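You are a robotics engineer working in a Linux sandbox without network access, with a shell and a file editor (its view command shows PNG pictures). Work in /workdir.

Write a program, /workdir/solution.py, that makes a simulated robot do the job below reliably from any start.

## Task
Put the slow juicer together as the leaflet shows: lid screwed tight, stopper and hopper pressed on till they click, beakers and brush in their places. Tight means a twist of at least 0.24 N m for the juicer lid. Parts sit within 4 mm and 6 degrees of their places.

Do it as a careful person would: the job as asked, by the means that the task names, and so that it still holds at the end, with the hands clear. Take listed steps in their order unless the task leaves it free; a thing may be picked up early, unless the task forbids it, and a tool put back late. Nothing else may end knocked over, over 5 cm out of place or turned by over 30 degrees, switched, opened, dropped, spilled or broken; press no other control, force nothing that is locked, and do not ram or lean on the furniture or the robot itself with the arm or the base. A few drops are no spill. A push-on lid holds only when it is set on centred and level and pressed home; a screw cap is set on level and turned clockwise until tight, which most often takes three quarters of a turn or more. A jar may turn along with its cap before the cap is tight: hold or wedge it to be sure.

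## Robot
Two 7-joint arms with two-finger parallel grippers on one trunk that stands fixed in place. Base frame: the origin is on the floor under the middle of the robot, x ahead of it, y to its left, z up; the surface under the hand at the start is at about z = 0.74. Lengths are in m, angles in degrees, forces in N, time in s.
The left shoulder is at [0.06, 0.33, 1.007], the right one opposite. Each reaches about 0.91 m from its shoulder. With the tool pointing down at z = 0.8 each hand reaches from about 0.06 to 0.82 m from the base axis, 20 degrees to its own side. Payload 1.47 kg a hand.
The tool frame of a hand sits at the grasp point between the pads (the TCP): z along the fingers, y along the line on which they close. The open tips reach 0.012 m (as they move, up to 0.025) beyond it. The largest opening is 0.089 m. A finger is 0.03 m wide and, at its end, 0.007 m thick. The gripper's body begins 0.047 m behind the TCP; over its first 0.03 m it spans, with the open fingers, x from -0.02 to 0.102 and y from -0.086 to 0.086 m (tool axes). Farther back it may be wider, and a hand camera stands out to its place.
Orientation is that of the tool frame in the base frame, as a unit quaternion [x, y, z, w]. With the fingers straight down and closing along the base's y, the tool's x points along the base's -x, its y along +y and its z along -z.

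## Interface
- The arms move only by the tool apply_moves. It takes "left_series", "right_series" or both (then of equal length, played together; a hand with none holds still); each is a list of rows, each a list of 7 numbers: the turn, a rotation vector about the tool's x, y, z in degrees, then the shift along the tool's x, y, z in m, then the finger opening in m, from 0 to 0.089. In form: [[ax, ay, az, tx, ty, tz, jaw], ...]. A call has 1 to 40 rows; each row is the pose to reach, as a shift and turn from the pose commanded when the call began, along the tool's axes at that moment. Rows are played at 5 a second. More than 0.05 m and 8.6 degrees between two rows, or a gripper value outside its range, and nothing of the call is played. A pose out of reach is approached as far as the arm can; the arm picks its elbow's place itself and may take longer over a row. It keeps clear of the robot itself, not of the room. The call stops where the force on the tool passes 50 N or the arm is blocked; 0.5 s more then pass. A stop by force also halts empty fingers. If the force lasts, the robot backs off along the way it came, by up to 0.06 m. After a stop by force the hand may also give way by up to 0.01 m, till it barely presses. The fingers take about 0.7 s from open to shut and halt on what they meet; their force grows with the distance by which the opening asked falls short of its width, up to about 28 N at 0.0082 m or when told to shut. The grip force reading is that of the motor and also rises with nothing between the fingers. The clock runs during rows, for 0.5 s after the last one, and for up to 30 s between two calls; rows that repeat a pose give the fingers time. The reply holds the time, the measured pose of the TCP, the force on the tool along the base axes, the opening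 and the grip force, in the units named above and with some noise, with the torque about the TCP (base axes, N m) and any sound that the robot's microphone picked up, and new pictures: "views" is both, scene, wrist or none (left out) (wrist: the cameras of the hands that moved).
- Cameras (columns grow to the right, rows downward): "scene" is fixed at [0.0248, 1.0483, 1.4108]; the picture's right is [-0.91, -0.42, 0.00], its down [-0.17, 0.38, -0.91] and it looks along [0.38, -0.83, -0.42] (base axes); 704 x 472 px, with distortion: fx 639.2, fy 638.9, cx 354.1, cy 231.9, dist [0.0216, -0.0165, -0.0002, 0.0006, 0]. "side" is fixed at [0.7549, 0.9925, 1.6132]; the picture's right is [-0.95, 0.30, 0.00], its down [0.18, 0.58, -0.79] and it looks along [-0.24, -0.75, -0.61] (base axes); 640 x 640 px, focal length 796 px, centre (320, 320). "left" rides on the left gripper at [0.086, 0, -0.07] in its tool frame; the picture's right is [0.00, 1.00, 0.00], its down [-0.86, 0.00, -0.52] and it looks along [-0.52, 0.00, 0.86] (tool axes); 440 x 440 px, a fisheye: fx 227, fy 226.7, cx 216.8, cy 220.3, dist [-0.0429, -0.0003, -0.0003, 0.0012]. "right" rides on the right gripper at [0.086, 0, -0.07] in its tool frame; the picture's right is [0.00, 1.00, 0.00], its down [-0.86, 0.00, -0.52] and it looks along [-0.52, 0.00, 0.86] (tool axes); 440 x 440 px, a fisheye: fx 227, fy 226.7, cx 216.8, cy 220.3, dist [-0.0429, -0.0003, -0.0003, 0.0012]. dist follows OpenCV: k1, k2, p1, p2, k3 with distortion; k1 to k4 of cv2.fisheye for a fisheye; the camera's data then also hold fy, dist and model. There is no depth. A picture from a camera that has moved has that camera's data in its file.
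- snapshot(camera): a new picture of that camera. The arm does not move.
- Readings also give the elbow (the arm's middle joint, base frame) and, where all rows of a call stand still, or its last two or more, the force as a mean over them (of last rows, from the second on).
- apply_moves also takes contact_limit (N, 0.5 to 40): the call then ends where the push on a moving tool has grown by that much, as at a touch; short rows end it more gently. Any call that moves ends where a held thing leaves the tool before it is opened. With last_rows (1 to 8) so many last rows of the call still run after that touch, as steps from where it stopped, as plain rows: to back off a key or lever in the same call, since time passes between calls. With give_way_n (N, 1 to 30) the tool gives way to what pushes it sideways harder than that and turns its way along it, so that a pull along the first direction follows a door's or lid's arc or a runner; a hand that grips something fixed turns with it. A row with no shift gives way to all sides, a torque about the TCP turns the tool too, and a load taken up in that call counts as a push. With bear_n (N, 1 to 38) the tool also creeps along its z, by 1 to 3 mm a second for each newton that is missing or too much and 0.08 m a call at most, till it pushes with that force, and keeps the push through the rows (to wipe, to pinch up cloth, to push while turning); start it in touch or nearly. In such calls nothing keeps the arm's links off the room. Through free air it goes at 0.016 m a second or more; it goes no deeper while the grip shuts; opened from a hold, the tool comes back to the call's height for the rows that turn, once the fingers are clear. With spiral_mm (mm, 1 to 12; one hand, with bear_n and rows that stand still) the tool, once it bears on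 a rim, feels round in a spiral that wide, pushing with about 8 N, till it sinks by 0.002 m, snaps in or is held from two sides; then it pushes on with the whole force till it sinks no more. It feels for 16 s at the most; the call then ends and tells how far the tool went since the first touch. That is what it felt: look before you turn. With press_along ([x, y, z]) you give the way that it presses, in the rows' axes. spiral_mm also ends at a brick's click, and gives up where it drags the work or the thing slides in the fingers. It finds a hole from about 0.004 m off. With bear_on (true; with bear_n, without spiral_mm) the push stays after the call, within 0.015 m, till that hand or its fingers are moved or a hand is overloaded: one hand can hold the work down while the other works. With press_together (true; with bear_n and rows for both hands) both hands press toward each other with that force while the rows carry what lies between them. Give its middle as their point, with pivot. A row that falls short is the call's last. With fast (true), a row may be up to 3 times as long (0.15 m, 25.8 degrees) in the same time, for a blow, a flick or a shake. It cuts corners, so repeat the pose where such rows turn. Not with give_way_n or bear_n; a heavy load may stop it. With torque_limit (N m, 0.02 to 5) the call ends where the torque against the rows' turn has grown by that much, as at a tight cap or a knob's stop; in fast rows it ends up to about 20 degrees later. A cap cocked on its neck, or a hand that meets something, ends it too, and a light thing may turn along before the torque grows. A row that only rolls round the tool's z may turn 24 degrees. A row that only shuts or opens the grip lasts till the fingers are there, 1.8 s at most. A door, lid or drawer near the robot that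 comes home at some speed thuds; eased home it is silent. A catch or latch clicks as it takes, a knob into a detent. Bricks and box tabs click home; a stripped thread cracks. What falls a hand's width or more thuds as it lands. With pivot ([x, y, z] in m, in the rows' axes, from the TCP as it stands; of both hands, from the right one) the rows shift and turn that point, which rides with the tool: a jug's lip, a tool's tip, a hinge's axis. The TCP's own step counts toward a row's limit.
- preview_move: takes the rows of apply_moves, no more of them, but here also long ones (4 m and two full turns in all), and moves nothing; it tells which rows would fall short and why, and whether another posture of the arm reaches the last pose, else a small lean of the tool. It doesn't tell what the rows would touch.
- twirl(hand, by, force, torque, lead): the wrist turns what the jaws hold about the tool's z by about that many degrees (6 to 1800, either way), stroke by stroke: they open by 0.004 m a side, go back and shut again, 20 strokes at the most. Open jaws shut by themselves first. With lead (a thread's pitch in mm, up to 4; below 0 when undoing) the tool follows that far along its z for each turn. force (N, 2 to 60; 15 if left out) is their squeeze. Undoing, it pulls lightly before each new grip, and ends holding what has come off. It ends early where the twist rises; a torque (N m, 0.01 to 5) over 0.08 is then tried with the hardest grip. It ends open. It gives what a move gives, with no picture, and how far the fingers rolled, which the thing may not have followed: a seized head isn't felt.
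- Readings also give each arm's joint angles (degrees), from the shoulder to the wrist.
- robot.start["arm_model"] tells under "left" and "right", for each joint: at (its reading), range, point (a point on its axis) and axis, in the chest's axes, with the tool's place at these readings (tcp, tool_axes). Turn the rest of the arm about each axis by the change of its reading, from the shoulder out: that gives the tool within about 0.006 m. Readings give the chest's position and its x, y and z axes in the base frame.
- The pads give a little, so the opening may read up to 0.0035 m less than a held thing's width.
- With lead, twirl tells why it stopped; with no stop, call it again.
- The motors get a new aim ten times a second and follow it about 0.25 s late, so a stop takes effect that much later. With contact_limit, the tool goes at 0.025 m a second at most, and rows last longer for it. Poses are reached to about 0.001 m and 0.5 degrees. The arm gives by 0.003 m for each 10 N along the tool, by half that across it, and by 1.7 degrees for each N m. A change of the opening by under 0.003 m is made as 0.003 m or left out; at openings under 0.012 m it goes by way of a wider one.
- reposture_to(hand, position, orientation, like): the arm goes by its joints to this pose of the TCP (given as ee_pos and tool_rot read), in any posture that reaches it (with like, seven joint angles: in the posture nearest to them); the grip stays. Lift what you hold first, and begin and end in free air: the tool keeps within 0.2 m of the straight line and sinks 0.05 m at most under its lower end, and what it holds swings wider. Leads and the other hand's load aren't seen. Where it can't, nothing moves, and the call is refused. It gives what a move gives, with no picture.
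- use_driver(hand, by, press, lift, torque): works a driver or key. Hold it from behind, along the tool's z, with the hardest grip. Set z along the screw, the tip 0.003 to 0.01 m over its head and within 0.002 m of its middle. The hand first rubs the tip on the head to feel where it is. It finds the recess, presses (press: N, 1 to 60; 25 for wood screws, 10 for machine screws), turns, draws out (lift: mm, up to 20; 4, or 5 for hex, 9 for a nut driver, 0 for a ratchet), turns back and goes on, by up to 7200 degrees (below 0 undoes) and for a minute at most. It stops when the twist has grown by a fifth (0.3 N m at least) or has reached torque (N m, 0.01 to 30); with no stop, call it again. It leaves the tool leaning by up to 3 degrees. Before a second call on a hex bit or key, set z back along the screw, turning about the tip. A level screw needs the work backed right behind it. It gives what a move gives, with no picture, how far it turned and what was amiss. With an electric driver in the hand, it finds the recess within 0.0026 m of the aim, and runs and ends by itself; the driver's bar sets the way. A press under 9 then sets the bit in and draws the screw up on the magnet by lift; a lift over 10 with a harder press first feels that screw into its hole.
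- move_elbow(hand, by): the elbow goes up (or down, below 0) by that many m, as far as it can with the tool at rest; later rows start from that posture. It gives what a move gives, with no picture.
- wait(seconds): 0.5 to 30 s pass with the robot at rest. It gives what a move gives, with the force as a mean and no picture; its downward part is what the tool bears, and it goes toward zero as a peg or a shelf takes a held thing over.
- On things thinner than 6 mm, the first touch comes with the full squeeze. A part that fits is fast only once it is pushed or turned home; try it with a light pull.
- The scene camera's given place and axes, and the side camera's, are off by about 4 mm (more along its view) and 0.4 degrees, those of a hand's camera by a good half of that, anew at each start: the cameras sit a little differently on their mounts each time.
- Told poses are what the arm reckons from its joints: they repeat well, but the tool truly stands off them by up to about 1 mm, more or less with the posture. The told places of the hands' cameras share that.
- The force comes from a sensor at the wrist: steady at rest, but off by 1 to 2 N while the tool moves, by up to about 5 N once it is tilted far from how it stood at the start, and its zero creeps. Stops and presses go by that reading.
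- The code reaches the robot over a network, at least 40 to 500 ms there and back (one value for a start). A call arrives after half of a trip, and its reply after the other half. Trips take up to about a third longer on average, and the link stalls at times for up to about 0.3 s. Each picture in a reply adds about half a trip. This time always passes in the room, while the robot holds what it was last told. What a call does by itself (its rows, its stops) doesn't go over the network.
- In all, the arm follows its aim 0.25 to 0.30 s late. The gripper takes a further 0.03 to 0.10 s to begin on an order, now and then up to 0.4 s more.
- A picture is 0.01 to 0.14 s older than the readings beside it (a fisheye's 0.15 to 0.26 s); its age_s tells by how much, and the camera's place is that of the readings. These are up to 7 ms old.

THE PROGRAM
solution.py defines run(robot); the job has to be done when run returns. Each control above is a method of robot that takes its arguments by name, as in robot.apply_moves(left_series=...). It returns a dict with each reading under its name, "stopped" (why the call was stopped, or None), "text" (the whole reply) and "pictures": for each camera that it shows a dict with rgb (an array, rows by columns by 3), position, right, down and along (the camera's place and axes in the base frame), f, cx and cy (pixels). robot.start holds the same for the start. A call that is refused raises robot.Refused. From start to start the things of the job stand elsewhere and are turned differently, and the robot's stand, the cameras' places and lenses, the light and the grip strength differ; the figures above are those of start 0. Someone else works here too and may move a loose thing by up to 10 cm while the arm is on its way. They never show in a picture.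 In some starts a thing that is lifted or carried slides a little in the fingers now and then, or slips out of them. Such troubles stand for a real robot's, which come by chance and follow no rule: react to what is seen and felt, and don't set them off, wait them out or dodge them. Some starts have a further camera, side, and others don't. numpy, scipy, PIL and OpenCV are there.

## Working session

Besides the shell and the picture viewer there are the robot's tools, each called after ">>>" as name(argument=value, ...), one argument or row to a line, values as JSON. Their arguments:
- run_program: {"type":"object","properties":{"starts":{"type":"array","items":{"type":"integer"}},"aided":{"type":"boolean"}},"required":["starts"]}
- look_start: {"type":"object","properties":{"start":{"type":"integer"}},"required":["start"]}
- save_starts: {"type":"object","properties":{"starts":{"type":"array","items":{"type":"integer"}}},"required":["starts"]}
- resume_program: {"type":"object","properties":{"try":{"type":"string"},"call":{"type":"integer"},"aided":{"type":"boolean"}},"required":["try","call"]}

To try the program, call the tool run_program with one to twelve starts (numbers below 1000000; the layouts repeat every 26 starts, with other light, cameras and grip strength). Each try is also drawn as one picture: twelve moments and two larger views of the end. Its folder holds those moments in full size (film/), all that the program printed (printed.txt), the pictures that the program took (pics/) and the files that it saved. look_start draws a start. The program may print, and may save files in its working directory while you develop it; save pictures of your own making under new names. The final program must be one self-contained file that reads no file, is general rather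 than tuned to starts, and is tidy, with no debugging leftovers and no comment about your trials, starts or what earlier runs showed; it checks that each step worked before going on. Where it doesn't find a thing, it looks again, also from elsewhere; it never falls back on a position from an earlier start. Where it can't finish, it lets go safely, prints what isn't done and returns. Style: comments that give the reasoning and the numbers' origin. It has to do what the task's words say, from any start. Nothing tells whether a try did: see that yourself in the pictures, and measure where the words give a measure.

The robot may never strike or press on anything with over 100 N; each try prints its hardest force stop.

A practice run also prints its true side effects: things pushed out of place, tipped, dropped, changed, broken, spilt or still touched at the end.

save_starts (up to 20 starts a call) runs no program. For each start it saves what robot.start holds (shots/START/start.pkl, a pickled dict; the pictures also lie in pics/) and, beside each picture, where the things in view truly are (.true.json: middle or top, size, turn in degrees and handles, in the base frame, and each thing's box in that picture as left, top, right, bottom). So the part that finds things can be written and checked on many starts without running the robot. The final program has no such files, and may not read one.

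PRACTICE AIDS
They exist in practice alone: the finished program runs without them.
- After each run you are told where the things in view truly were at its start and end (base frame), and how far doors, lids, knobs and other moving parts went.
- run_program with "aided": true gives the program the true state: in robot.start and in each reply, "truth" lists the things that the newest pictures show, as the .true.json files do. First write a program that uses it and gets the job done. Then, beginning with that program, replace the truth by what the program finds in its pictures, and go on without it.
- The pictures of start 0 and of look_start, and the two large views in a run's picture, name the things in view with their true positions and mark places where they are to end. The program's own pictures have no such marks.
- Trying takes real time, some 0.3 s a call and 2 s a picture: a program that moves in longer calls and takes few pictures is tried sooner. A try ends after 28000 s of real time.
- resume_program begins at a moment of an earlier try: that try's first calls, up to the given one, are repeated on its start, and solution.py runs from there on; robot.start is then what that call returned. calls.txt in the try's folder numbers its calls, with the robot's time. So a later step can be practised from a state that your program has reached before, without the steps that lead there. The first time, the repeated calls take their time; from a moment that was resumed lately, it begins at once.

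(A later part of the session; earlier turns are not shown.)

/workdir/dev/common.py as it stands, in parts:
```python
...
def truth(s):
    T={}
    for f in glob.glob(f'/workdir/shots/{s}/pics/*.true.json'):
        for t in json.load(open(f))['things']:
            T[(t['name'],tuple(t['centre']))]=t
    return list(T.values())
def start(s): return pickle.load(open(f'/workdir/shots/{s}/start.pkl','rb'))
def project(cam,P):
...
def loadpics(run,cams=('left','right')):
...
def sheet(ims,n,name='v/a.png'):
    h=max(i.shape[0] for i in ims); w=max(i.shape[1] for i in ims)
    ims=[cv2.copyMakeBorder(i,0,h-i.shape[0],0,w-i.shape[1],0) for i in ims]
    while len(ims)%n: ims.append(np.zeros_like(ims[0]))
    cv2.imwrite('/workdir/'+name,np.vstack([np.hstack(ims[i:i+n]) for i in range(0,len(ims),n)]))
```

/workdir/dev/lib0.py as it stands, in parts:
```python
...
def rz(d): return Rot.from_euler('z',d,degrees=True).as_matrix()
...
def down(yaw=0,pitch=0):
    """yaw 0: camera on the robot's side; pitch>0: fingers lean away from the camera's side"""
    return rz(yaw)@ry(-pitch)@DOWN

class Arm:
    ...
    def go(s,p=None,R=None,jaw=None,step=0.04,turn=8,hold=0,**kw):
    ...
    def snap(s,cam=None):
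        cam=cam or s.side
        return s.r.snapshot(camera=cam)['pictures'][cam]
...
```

View /workdir/v/a.png

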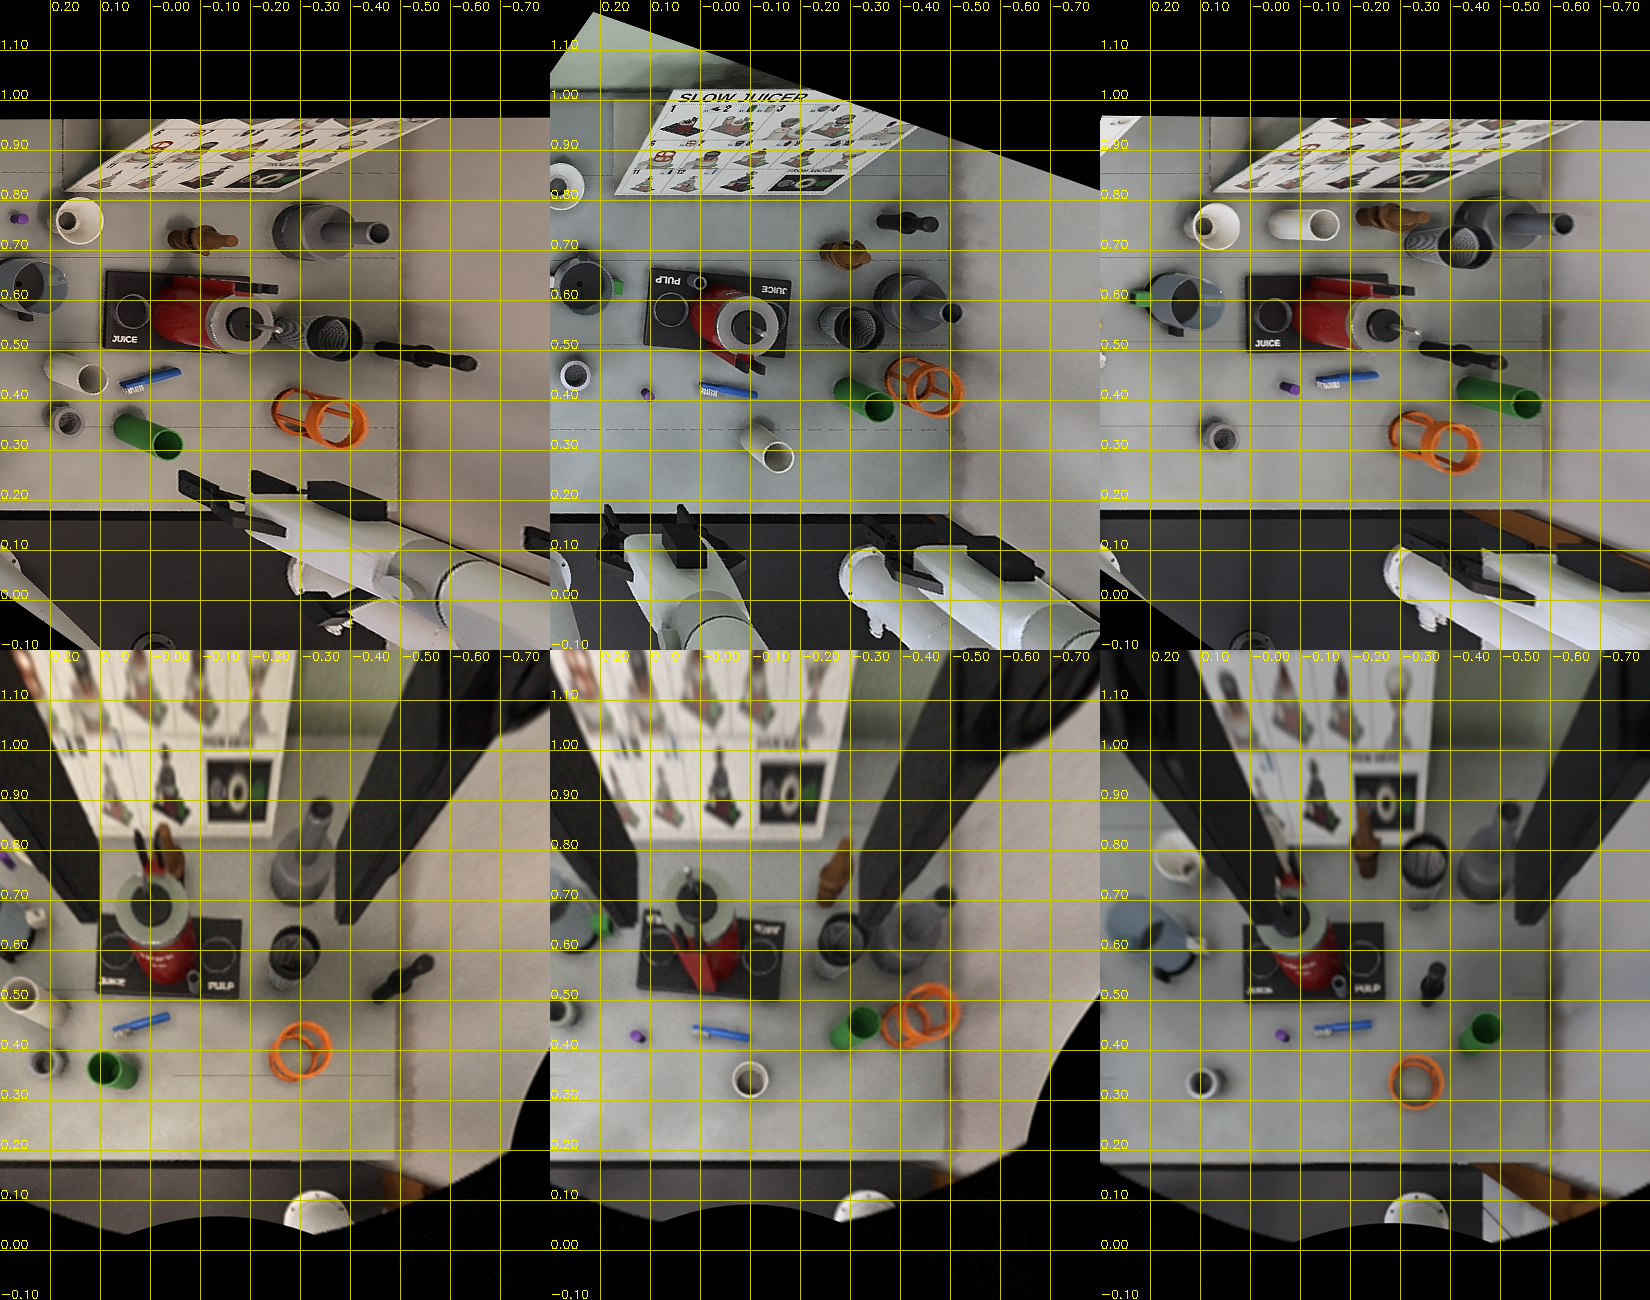

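```bash
cd /workdir; cat > dev/kin0.py <<'E'
import numpy as np
from scipy.spatial.transform import Rotation as Rot
def rotv(v):
    a=np.sqrt(v@v)
    if a<1e-12: return np.eye(3)
    x,y,z=v/a; K=np.array([[0,-z,y],[z,0,-x],[-y,x,0]])
    return np.eye(3)+np.sin(a)*K+(1-np.cos(a))*K@K
class Kin:
    def __init__(s,start,side):
        m=start['arm_model'][side]; c=np.array(start['chest position'])
        s.at=np.radians(m['at']); s.rng=np.radians(m['range']); s.pt=np.array(m['point'])+c
        s.ax=np.array(m['axis']); s.ax/=np.linalg.norm(s.ax,axis=1)[:,None]
        s.tcp=np.array(m['tcp'])+c; s.R=Rot.from_matrix(np.array(m['tool_axes']).T).as_matrix()
    def fk(s,q):
        R=np.eye(3); t=np.zeros(3); P=[];A=[]
        for i in range(7):
            p=R@s.pt[i]+t; a=R@s.ax[i]; P.append(p);A.append(a)
            Q=rotv(a*(q[i]-s.at[i])); R=Q@R; t=Q@(t-p)+p
        return R@s.tcp+t,R@s.R,np.array(P),np.array(A)
    def ik(s,q,p,R,it=20,W=None):
        q=q.copy()
        for _ in range(it):
            p0,R0,P,A=s.fk(q)
            e=np.r_[p-p0,Rot.from_matrix(R@R0.T).as_rotvec()]
            if np.abs(e).max()<1e-5: break
            J=np.vstack([np.cross(A,p0-P).T,A.T])
            q+=J.T@np.linalg.solve(J@J.T+1e-5*np.eye(6),e)
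            q=np.clip(q,s.rng[:,0],s.rng[:,1])
        return q,np.abs(e).max()
    def track(s,q,p,R,n=20):
        p0,R0,_,_=s.fk(q); rv=Rot.from_matrix(R@R0.T).as_rotvec()
        for i in range(1,n+1):
            q,e=s.ik(q,p0+(p-p0)*i/n,rotv(rv*i/n)@R0)
        return q,e
E
python3 - <<'E'
import sys,re; sys.path.insert(0,'dev')
from common import *; from kin0 import *
np.set_printoptions(precision=3,suppress=True,linewidth=200)
S=start(5)
for run in ('004','005'):
  for side in ('left','right'):
    K=Kin(S,side); q=np.radians(S[side+'_joint angles'])
    for l in open(f'runs/{run}_start5/printed.txt'):
        m=re.match(r't=\S+ '+side+r' .*q=\[(.*?)\]',l)
        if not m: continue
        q1=np.radians([float(x) for x in m.group(1).split()])
        p,R,P,A=K.fk(q1); q2,e=K.track(q,p,R)
        if 'out of reach' not in l: print(side,np.degrees(q1).round(),np.degrees(q2-q1).round(),P[3],A[3],P[4])
        q=q1
E
```

```text
left [  55.  -56.  -43.  120.  -35.  104. -122.] [ 1. -0. -0. -0. -0.  0.  0.] [-0.038  0.532  1.203] [ 0.38   0.732 -0.565] [0.278 0.48  1.348]
right [  33.   22.  -20.   68.    7.   92. -166.] [ 1.  0. -2. -0.  1.  0. -0.] [ 0.2  -0.26  1.26] [-0.246  0.961 -0.128] [ 0.527 -0.165  1.344]
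right [  15.   60.   -8.   46.    1.   46. -167.] [ -3.  25.   1. -46.  -0.  21.   0.] [ 0.332 -0.265  1.109] [-0.189  0.975 -0.121] [ 0.677 -0.2    1.09 ]
right [  17.   55.   -7.   64.    0.   36. -166.] [ 0.  0. -1. -0.  1.  0. -0.] [ 0.32  -0.257  1.132] [-0.223  0.97  -0.1  ] [ 0.651 -0.191  1.036]
right [  22.   62.   -8.   51.   -2.   43. -159.] [ 0.  0. -1.  0.  1. -0. -0.] [ 0.325 -0.231  1.099] [-0.31   0.943 -0.123] [ 0.656 -0.129  1.038]
left [  88.  -31.  -59.  125.  -51.   53. -128.] [ 0. -0. -0. -0. -0.  0.  0.] [0.1   0.459 1.272] [ 0.489  0.752 -0.441] [0.386 0.257 1.244]
left [ 164.  -58. -132.   67.  -90.   25. -122.] [ 1.  1. -2.  0.  2. -1. -0.] [0.327 0.366 1.132] [ 0.194  0.752 -0.63 ] [0.65  0.238 1.079]
left [ 175.  -63. -131.   57.  -91.   32. -121.] [ 0.  0. -0.  0.  0. -0.  0.] [0.339 0.315 1.109] [ 0.284  0.683 -0.673] [0.651 0.156 1.08 ]
left [ 164.  -86.  -89.   66. -121.   61. -129.] [-0. -0.  0.  0. -0.  0. -0.] [0.355 0.36  1.028] [ 0.072  0.002 -0.997] [0.634 0.147 1.048]
left [ 152.  -87.  -88.   76. -120.   60. -132.] [-0.  1. -1. -0.  1. -1.  0.] [0.343 0.421 1.024] [ 0.063 -0.006 -0.998] [0.629 0.218 1.043]
left [ 153.  -89.  -89.   75. -112.   66. -135.] [ 0. -0.  0.  0. -0.  0. -0.] [0.345 0.416 1.013] [ 0.023 -0.008 -1.   ] [0.631 0.214 1.021]
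left [ 166.  -89.  -89.   65. -113.   68. -133.] [ 0.  0. -0. -0.  0. -0.  0.] [0.357 0.35  1.013] [ 0.021 -0.013 -1.   ] [0.632 0.133 1.022]
left [ 152.  -71.  -74.   84.  -98.   92. -123.] [-0.  1. -1. -0.  1. -1.  0.] [0.324 0.413 1.116] [ 0.406 -0.097 -0.909] [0.542 0.167 1.24 ]
left [ 90. -84. -36. 117. -53. 132. -95.] [-1.  0. -0.  0.  0. -0. -0.] [0.091 0.617 1.08 ] [ 0.809  0.061 -0.585] [0.291 0.502 1.345]
right [  34.  -27.  -14.  124.   -6.   83. -140.] [ 5. -1. -3. -0. -2.  0.  2.] [-0.006 -0.389  1.291] [-0.364  0.925  0.11 ] [ 0.321 -0.264  1.322]
right [  34.  -14.  -15.  128.  -21.   39. -148.] [ 0. -0. -0. -0. -0.  0.  0.] [ 0.049 -0.353  1.304] [-0.332  0.941  0.063] [ 0.372 -0.235  1.232]
right [  18.   47.  -12.   77.  -14.    2. -155.] [ 1.  0. -1.  0.  3. -0. -3.] [ 0.3   -0.263  1.169] [-0.167  0.974 -0.152] [ 0.627 -0.226  1.047]
right [  27.   52.  -18.   68.  -15.    8. -147.] [ 1.  0. -1.  0.  2. -0. -1.] [ 0.3   -0.226  1.148] [-0.262  0.934 -0.243] [ 0.632 -0.157  1.055]
right [  25.   50.  -11.   74.  -14.   14. -150.] [ 0.  0. -0.  0.  1. -0. -0.] [ 0.297 -0.23   1.156] [-0.304  0.941 -0.146] [ 0.616 -0.146  1.033]
right [  15.   45.   -6.   82.  -14.    9. -157.] [ 0.  0. -0.  0.  1. -0. -0.] [ 0.297 -0.272  1.177] [-0.186  0.98  -0.074] [ 0.614 -0.223  1.034]
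right [  13.   14.    0.   98.  -10.   40. -161.] [ 1.  0. -1.  0.  1. -0. -0.] [ 0.178 -0.302  1.279] [-0.225  0.974  0.   ] [ 0.516 -0.224  1.222]
```

```bash
cd /workdir; python3 - <<'E'
import sys; sys.path.insert(0,'dev')
from common import *
for s in range(26):
    o=[]
    for c in ('left','right'):
        g=cv2.cvtColor(start(s)['pictures'][c]['rgb'],cv2.COLOR_RGB2GRAY).astype(np.float32)
        gx=cv2.Sobel(g,-1,1,0)/8; gy=cv2.Sobel(g,-1,0,1)/8; m=np.hypot(gx,gy)[60:380,60:380]
        n=np.median(np.abs(g-cv2.GaussianBlur(g,(0,0),1.5))[100:300,100:340])
        o.append((round(float(np.percentile(m,99)/np.median(g[100:300,100:340])),2),round(float(n),1),np.median(start(s)['pictures'][c]['rgb'][100:300,100:340].reshape(-1,3),0).astype(int).tolist()))
    print(s,o)
sheet([start(s)['pictures'][c]['rgb'][::-1,::-1,::-1] for c in ('left','right') for s in (13,22,4,9)],4)
E
```

```text
0 [(0.33, 0.9, [146, 134, 123]), (0.38, 1.7, [142, 129, 114])]
1 [(0.36, 1.5, [155, 141, 124]), (0.47, 0.8, [89, 84, 76])]
2 [(0.3, 1.0, [170, 165, 148]), (0.45, 1.2, [143, 136, 119])]
3 [(0.35, 1.2, [162, 162, 146]), (0.38, 0.7, [120, 117, 108])]
4 [(0.36, 0.9, [133, 125, 114]), (0.39, 1.6, [103, 90, 77])]
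5 [(0.23, 0.7, [141, 145, 143]), (0.32, 1.6, [129, 129, 125])]
6 [(0.31, 1.1, [128, 131, 121]), (0.32, 1.1, [100, 96, 84])]
7 [(0.35, 1.3, [145, 135, 125]), (0.35, 1.8, [117, 110, 105])]
8 [(0.32, 1.0, [127, 126, 116]), (0.42, 2.0, [119, 107, 95])]
9 [(0.38, 1.3, [108, 108, 101]), (0.3, 0.8, [130, 128, 115])]
10 [(0.31, 1.0, [190, 163, 140]), (0.34, 1.5, [131, 123, 111])]
11 [(0.34, 1.4, [146, 145, 137]), (0.42, 1.5, [146, 150, 141])]
12 [(0.31, 1.3, [142, 137, 127]), (0.43, 1.2, [125, 120, 109])]
13 [(0.29, 1.7, [166, 176, 171]), (0.39, 1.3, [136, 134, 123])]
14 [(0.36, 1.0, [123, 126, 124]), (0.37, 0.8, [103, 101, 98])]
15 [(0.4, 1.2, [142, 136, 124]), (0.41, 1.1, [113, 110, 99])]
16 [(0.39, 1.3, [154, 146, 136]), (0.34, 0.9, [106, 107, 103])]
17 [(0.45, 1.3, [114, 114, 105]), (0.39, 0.9, [109, 110, 101])]
18 [(0.37, 0.9, [117, 113, 110]), (0.4, 0.8, [120, 118, 115])]
19 [(0.33, 1.4, [184, 157, 135]), (0.38, 1.4, [102, 90, 78])]
20 [(0.28, 1.1, [163, 155, 139]), (0.51, 1.5, [148, 138, 124])]
21 [(0.35, 0.8, [149, 143, 127]), (0.45, 1.4, [134, 128, 114])]
22 [(0.4, 1.4, [126, 123, 116]), (0.38, 1.4, [119, 119, 109])]
23 [(0.33, 0.9, [122, 128, 120]), (0.47, 1.9, [96, 103, 102])]
24 [(0.27, 1.5, [118, 117, 116]), (0.49, 1.4, [98, 98, 98])]
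25 [(0.36, 1.6, [103, 103, 96]), (0.43, 1.2, [98, 99, 93])]
```

View /workdir/v/a.png

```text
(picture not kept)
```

```bash
cd /workdir
cat dev/lib0.py > solution.py; cat >> solution.py <<'E'
def run(robot):
    L=Arm(robot,'left'); R=Arm(robot,'right')
    T={t['name']:t for t in robot.start['truth']}
    def visit(A,n,views):
        c=np.array(T[n]['centre']); top=T[n]['foot_top_z'][1]
        for i,(yaw,pitch,dx,dy,z) in enumerate(views):
            p=np.r_[c[:2],0]+rz(yaw)@[dx,dy,0]; p[2]=z
            if i==0:
                A.go(np.r_[A.cp[:2],0.95]); A.go(np.r_[p[:2],0.95],down(yaw,pitch))
            A.go(p,down(yaw,pitch),hold=1); print(n); A.snap()
    R.go([0.45,-0.3,1.05])
    visit(L,'foam sieve',[(0,0,0.07,0,0.79),(0,0,0,0,0.77)])
    visit(L,'spout stopper',[(0,0,0,0,0.78),(0,0,0,0,0.765)])
    visit(L,'juicing bowl',[(0,0,0.07,0,0.83),(0,0,-0.02,0,0.83),(90,0,-0.03,0,0.83),(180,0,-0.02,0,0.83),(270,0,-0.04,0,0.83)])
    L.snap('side'); L.snap('scene'); R.snap()
    L.go(np.r_[L.cp[:2],0.95],down(180)); L.snap('side'); L.snap('scene'); R.snap(); L.go(None,down(90)); L.go(None,down(0))
    visit(L,'juicer hopper',[(0,10,0.02,0,0.82),(0,30,-0.02,0,0.81)])
    L.go(np.r_[L.cp[:2],0.95]); L.go([0.4,0.3,1.05],down(0))
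    visit(R,'wiper frame',[(-10,0,0.086,0,0.83),(-10,0,0.0,0,0.83)])
    visit(R,'pulp beaker',[(-30,0,0.07,0,0.84),(-30,0,0.0,0,0.82)])
    visit(R,'food pusher',[(-20,0,0,0,0.85),(-20,20,0.0,0,0.82)])
    visit(R,'cleaning brush',[(0,0,0.0,0,0.78)])
    visit(R,'juicer base',[(0,0,-0.09,-0.06,0.83),(0,0,-0.09,0,0.92),(0,0,0,0,0.92),(0,0,0.086,0,0.92),(-90,0,0,0.02,0.92),(-90,0,-0.05,0.0,0.92),(-180,0,-0.04,0,0.92),(-270,0,-0.05,0.0,0.92)])
    R.go(np.r_[R.cp[:2],0.95],down(180)); R.go(None,down(-90)); R.go(None,down(-10))
    visit(R,'strainer cone',[(-10,0,0.05,0,0.86),(-10,0,0.0,0,0.84),(-10,25,-0.03,0,0.83)])
    visit(R,'auger',[(0,10,0.0,0,0.85),(0,25,-0.01,0,0.83)])
    visit(R,'juicer lid',[(-25,10,0.02,0,0.86),(-25,25,-0.02,0,0.84)])
    R.go(np.r_[R.cp[:2],0.95])
E
```

```text
(no output)
```

>>> run_program(
  starts=[14],
  aided=true,
)

```text
start 14: the program ran to its end; ended at 180 s after 106 calls; force stops 0; side effects: none; picture: runs/006_start14/film.png
truly, at the start (base frame, m): juicer base middle [0.576, -0.127, 0.815], turned -89.0 degrees; juice beaker middle [0.754, -0.065, 0.775], turned -137.0 degrees; pulp beaker middle [0.421, -0.441, 0.775], turned 164.0 degrees; foam sieve middle [0.335, 0.077, 0.753], turned 117.0 degrees; juicing bowl middle [0.596, 0.16, 0.771], turned 89.0 degrees; wiper frame middle [0.333, -0.323, 0.77], turned -102.0 degrees; strainer cone middle [0.712, -0.336, 0.775], turned -73.0 degrees; auger middle [0.767, -0.233, 0.782], turned 177.0 degrees; food pusher middle [0.505, -0.353, 0.788], turned -96.0 degrees; cleaning brush middle [0.446, -0.186, 0.748], turned 10.0 degrees; spout stopper middle [0.429, -0.068, 0.751], turned -173.0 degrees; juicer lid middle [0.755, -0.466, 0.787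], turned -1.0 degrees; juicer hopper middle [0.75, 0.107, 0.761], turned 102.0 degrees; feeder flower middle [0.485, 0.315, 0.746], turned -44.0 degrees; bee guard middle [0.555, 0.315, 0.748], turned 90.0 degrees
truly, at the end (base frame, m): juicer base middle [0.576, -0.127, 0.815], turned -89.0 degrees; juice beaker middle [0.754, -0.065, 0.775], turned -137.0 degrees; pulp beaker middle [0.421, -0.441, 0.775], turned 164.0 degrees; foam sieve middle [0.335, 0.077, 0.753], turned 117.0 degrees; juicing bowl middle [0.596, 0.16, 0.771], turned 89.0 degrees; wiper frame middle [0.333, -0.323, 0.77], turned -102.0 degrees; strainer cone middle [0.712, -0.336, 0.775], turned -73.0 degrees; auger middle [0.767, -0.233, 0.782], turned 177.0 degrees; food pusher middle [0.505, -0.353, 0.788], turned -96.0 degrees; cleaning brush middle [0.446, -0.186, 0.748], turned 10.0 degrees; spout stopper middle [0.429, -0.068, 0.751], turned -173.0 degrees; juicer lid middle [0.755, -0.466, 0.787], turned -1.0 degrees; juicer hopper middle [0.75, 0.107, 0.761], turned 102.0 degrees; feeder flower middle [0.485, 0.315, 0.746], turned -44.0 degrees; feeder flower middle [0.485, 0.385, 0.746], turned -67.0 degrees; bee guard middle [0.555, 0.315, 0.748], turned 90.0 degrees
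e
t=155.3 right p=[ 0.7109 -0.3359  0.8393] err=1.3 F=[-0.4 -0.4 -0.2] T=[ 0.07 -0.04  0.01] w=0.089 g=0.1 q=[   5.   43.   -8.   76.    6.   61. -174.] {} ["right joints allow a turn about the tool's z of: [360.0, -10.0]"]
strainer cone
t=158.1 right p=[ 0.6813 -0.3313  0.8294] err=1.4 F=[-0.1 -0.6 -0.6] T=[ 0.07 -0.04  0.05] w=0.089 g=0.0 q=[   5.   27.   -5.  115.  -10.   14. -160.] {} ["right joints allow a turn about the tool's z of: [360.0, -50.0]"]
strainer cone
t=160.4 right p=[ 0.6815 -0.3313  0.9487] err=1.7 F=[-0.1 -0.6 -0.6] T=[ 0.09 -0.04  0.03] w=0.089 g=0.1 q=[   2.   15.   -2.  110.   -8.   31. -163.] {} ["right joints allow a turn about the tool's z of: [360.0, -10.0]"]
t=162.2 right p=[ 0.7668 -0.2331  0.9497] err=0.4 F=[ 0.  -0.3 -0.1] T=[ 0.04 -0.02  0.01] w=0.089 g=0.0 q=[   6.   46.    4.   56.   -5.   69. -170.] {} ["right joints allow a turn about the tool's z of: [360.0, -10.0]"]
t=164.1 right p=[ 0.7656 -0.2325  0.8487] err=2.0 F=[ 0.  -0.3 -0.3] T=[0.07 0.   0.01] w=0.089 g=0.0 q=[   7.   49.    2.   67.   -4.   54. -170.] {} ["right joints allow a turn about the tool's z of: [360.0, -10.0]"]
auger
t=166.4 right p=[ 0.7564 -0.233   0.8292] err=1.0 F=[-0.1 -0.2 -0.3] T=[ 0.06 -0.03  0.03] w=0.089 g=0.1 q=[   7.   40.    2.   93.  -11.   23. -163.] {} ["right joints allow a turn about the tool's z of: [360.0, -40.0]"]
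auger
t=169.4 right p=[ 0.7564 -0.2332  0.9489] err=1.3 F=[-0.3 -0.2 -0.3] T=[ 0.04 -0.06  0.02] w=0.089 g=0.1 q=[   4.   30.    5.   87.  -10.   38. -165.] {} ["right joints allow a turn about the tool's z of: [360.0, -20.0]"]
t=172.1 right p=[ 0.7733 -0.4746  0.9487] err=1.3 F=[-0.2 -0.4 -0.1] T=[ 0.05 -0.04  0.  ] w=0.089 g=0.1 q=[ -11.   52.    1.   46.   -3.   73. -165.] {} ["right joints allow a turn about the tool's z of: [350.0, -10.0]"]
t=174.8 right p=[ 0.772  -0.4741  0.8594] err=1.3 F=[ 0.  -0.4 -0.3] T=[0.06 0.   0.01] w=0.089 g=0.2 q=[ -10.   52.   -2.   59.   -1.   59. -165.] {} ["right joints allow a turn about the tool's z of: [360.0, -10.0]"]
juicer lid
t=177.1 right p=[ 0.7361 -0.4578  0.8394] err=1.0 F=[-0.2 -0.3 -0.6] T=[ 0.04 -0.06  0.03] w=0.089 g=0.1 q=[  -4.   37.   -6.   97.   -8.   23. -157.] {} ["right joints allow a turn about the tool's z of: [360.0, -40.0]"]
juicer lid
t=179.4 right p=[ 0.7363 -0.4577  0.9487] err=1.4 F=[-0.2 -0.1 -0.5] T=[ 0.02 -0.06  0.01] w=0.089 g=0.0 q=[  -6.   28.   -4.   91.   -8.   38. -159.] {} ["right joints allow a turn about the tool's z of: [360.0, -20.0]"]
```

```bash
cd /workdir; grep -v '^t=' runs/006_start14/printed.txt | tr '\n' ';' | cut -c1-900; grep -c 'out of reach' runs/006_start14/printed.txt;  grep 'out of reach' runs/006_start14/printed.txt | cut -c1-330 | head -5; python3 - <<'E'
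import sys; sys.path.insert(0,'dev')
from common import *
P=[p for p in loadpics('006') if not p['name'].startswith('000')]
ims=[]
for i,p in enumerate(P):
    im=p['rgb'][::-1,::-1,::-1][40:400,40:400].copy(); cv2.putText(im,f"{i} {p['name']}",(5,15),0,0.5,(0,255,255)); ims.append(im)
sheet(ims[:15],5); sheet(ims[15:],5,'v/b.png')
E
```

```text
foam sieve;foam sieve;spout stopper;spout stopper;juicing bowl;juicing bowl;juicing bowl;juicing bowl;juicing bowl;juicer hopper;juicer hopper;wiper frame;wiper frame;pulp beaker;pulp beaker;food pusher;food pusher;cleaning brush;juicer base;juicer base;juicer base;juicer base;juicer base;juicer base;juicer base;juicer base;strainer cone;strainer cone;strainer cone;auger;auger;juicer lid;juicer lid;
1
t=150.8 right p=[ 0.7568 -0.3421  0.9502] err=5.1 F=[-0.4  0.5 -0.5] T=[-0.04 -0.07 -0.01] w=0.089 g=0.1 q=[   2.   64.  -16.   22.   14.   95. -174.] {} ['right hand out of reach, approached as far as the arm can: row 7 (row 7: the arm is stretched; short by 0.005 m and 0.0 degrees)', "right joints allow a turn about the tool's
```

View /workdir/v/a.png

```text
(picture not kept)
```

View /workdir/v/b.png

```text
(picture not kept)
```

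```bash
cd /workdir; cat >> dev/common.py <<'E'
def planeview(cam,o,ex,ey,u0,u1,v0,v1,res=0.00025,gamma=0.7,grid=0.01):
    us=np.arange(u0,u1,res); vs=np.arange(v1,v0,-res); U,V=np.meshgrid(us,vs)
    X=np.array(o)+U[...,None]*np.array(ex)+V[...,None]*np.array(ey)
    uv=project(cam,X).astype(np.float32)
    im=cv2.remap(cam['rgb'],uv[...,0],uv[...,1],cv2.INTER_CUBIC)[...,::-1]
    im=(255*(im/255.)**gamma).astype(np.uint8).copy()
    for u in np.arange(np.ceil(u0/grid),u1/grid):
        c=int(round((u*grid-u0)/res))
        if u%2==0: cv2.putText(im,f'{u*grid*1000:.0f}',(c-8,10),0,0.35,(0,255,255))
        for v in np.arange(np.ceil(v0/grid),v1/grid):
            r=int(round((v1-v*grid)/res)); cv2.drawMarker(im,(c,r),(0,255,255),cv2.MARKER_CROSS,3 if u and v else 7)
            if u==0: cv2.putText(im,f'{v*grid*1000:.0f}',(0,r+4),0,0.35,(0,255,255))
    return im
def axisview(cam,c,w=0.06,h=0.11,z0=-0.02,**k):
    d=np.array(c[:2])-cam['position'][:2]; d/=np.linalg.norm(d)
    return planeview(cam,[c[0],c[1],0.74],[d[1],-d[0],0],[0,0,1],-w,w,z0,h,**k)
E
python3 - <<'E'
import sys; sys.path.insert(0,'dev')
from common import *
P=[p for p in loadpics('006') if not p['name'].startswith('000')]
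T={t['name']:t['centre'] for t in truth(14)}
sheet([axisview(P[i],T[n]) for i,n in [(1,'foam sieve'),(3,'spout stopper'),(12,'juicer hopper'),(14,'wiper frame'),(18,'food pusher'),(30,'strainer cone'),(32,'auger'),(34,'juicer lid'),(13,'food pusher'),(30,'auger'),(30,'juicer lid'),(16,'pulp beaker')]],4)
b=T['juicer base']; a=np.radians(-89); ex=[np.cos(a),np.sin(a),0]; ey=[-np.sin(a),np.cos(a),0]
w=T['juicing bowl']; a=np.radians(89); wx=[np.cos(a),np.sin(a),0]; wy=[-np.sin(a),np.cos(a),0]
sheet([planeview(P[i],[b[0],b[1],0.74+z],ex,ey,-0.15,0.15,-0.09,0.09,0.00032) for i,z in [(22,0.008),(27,0.008),(23,0.11),(20,0.008)]]+[planeview(P[i],[w[0],w[1],0.74+z],wx,wy,-0.15,0.15,-0.09,0.09,0.00032) for i,z in [(4,0.062),(5,0.03)]],2,'v/b.png')
E
```

```text
(no output)
```

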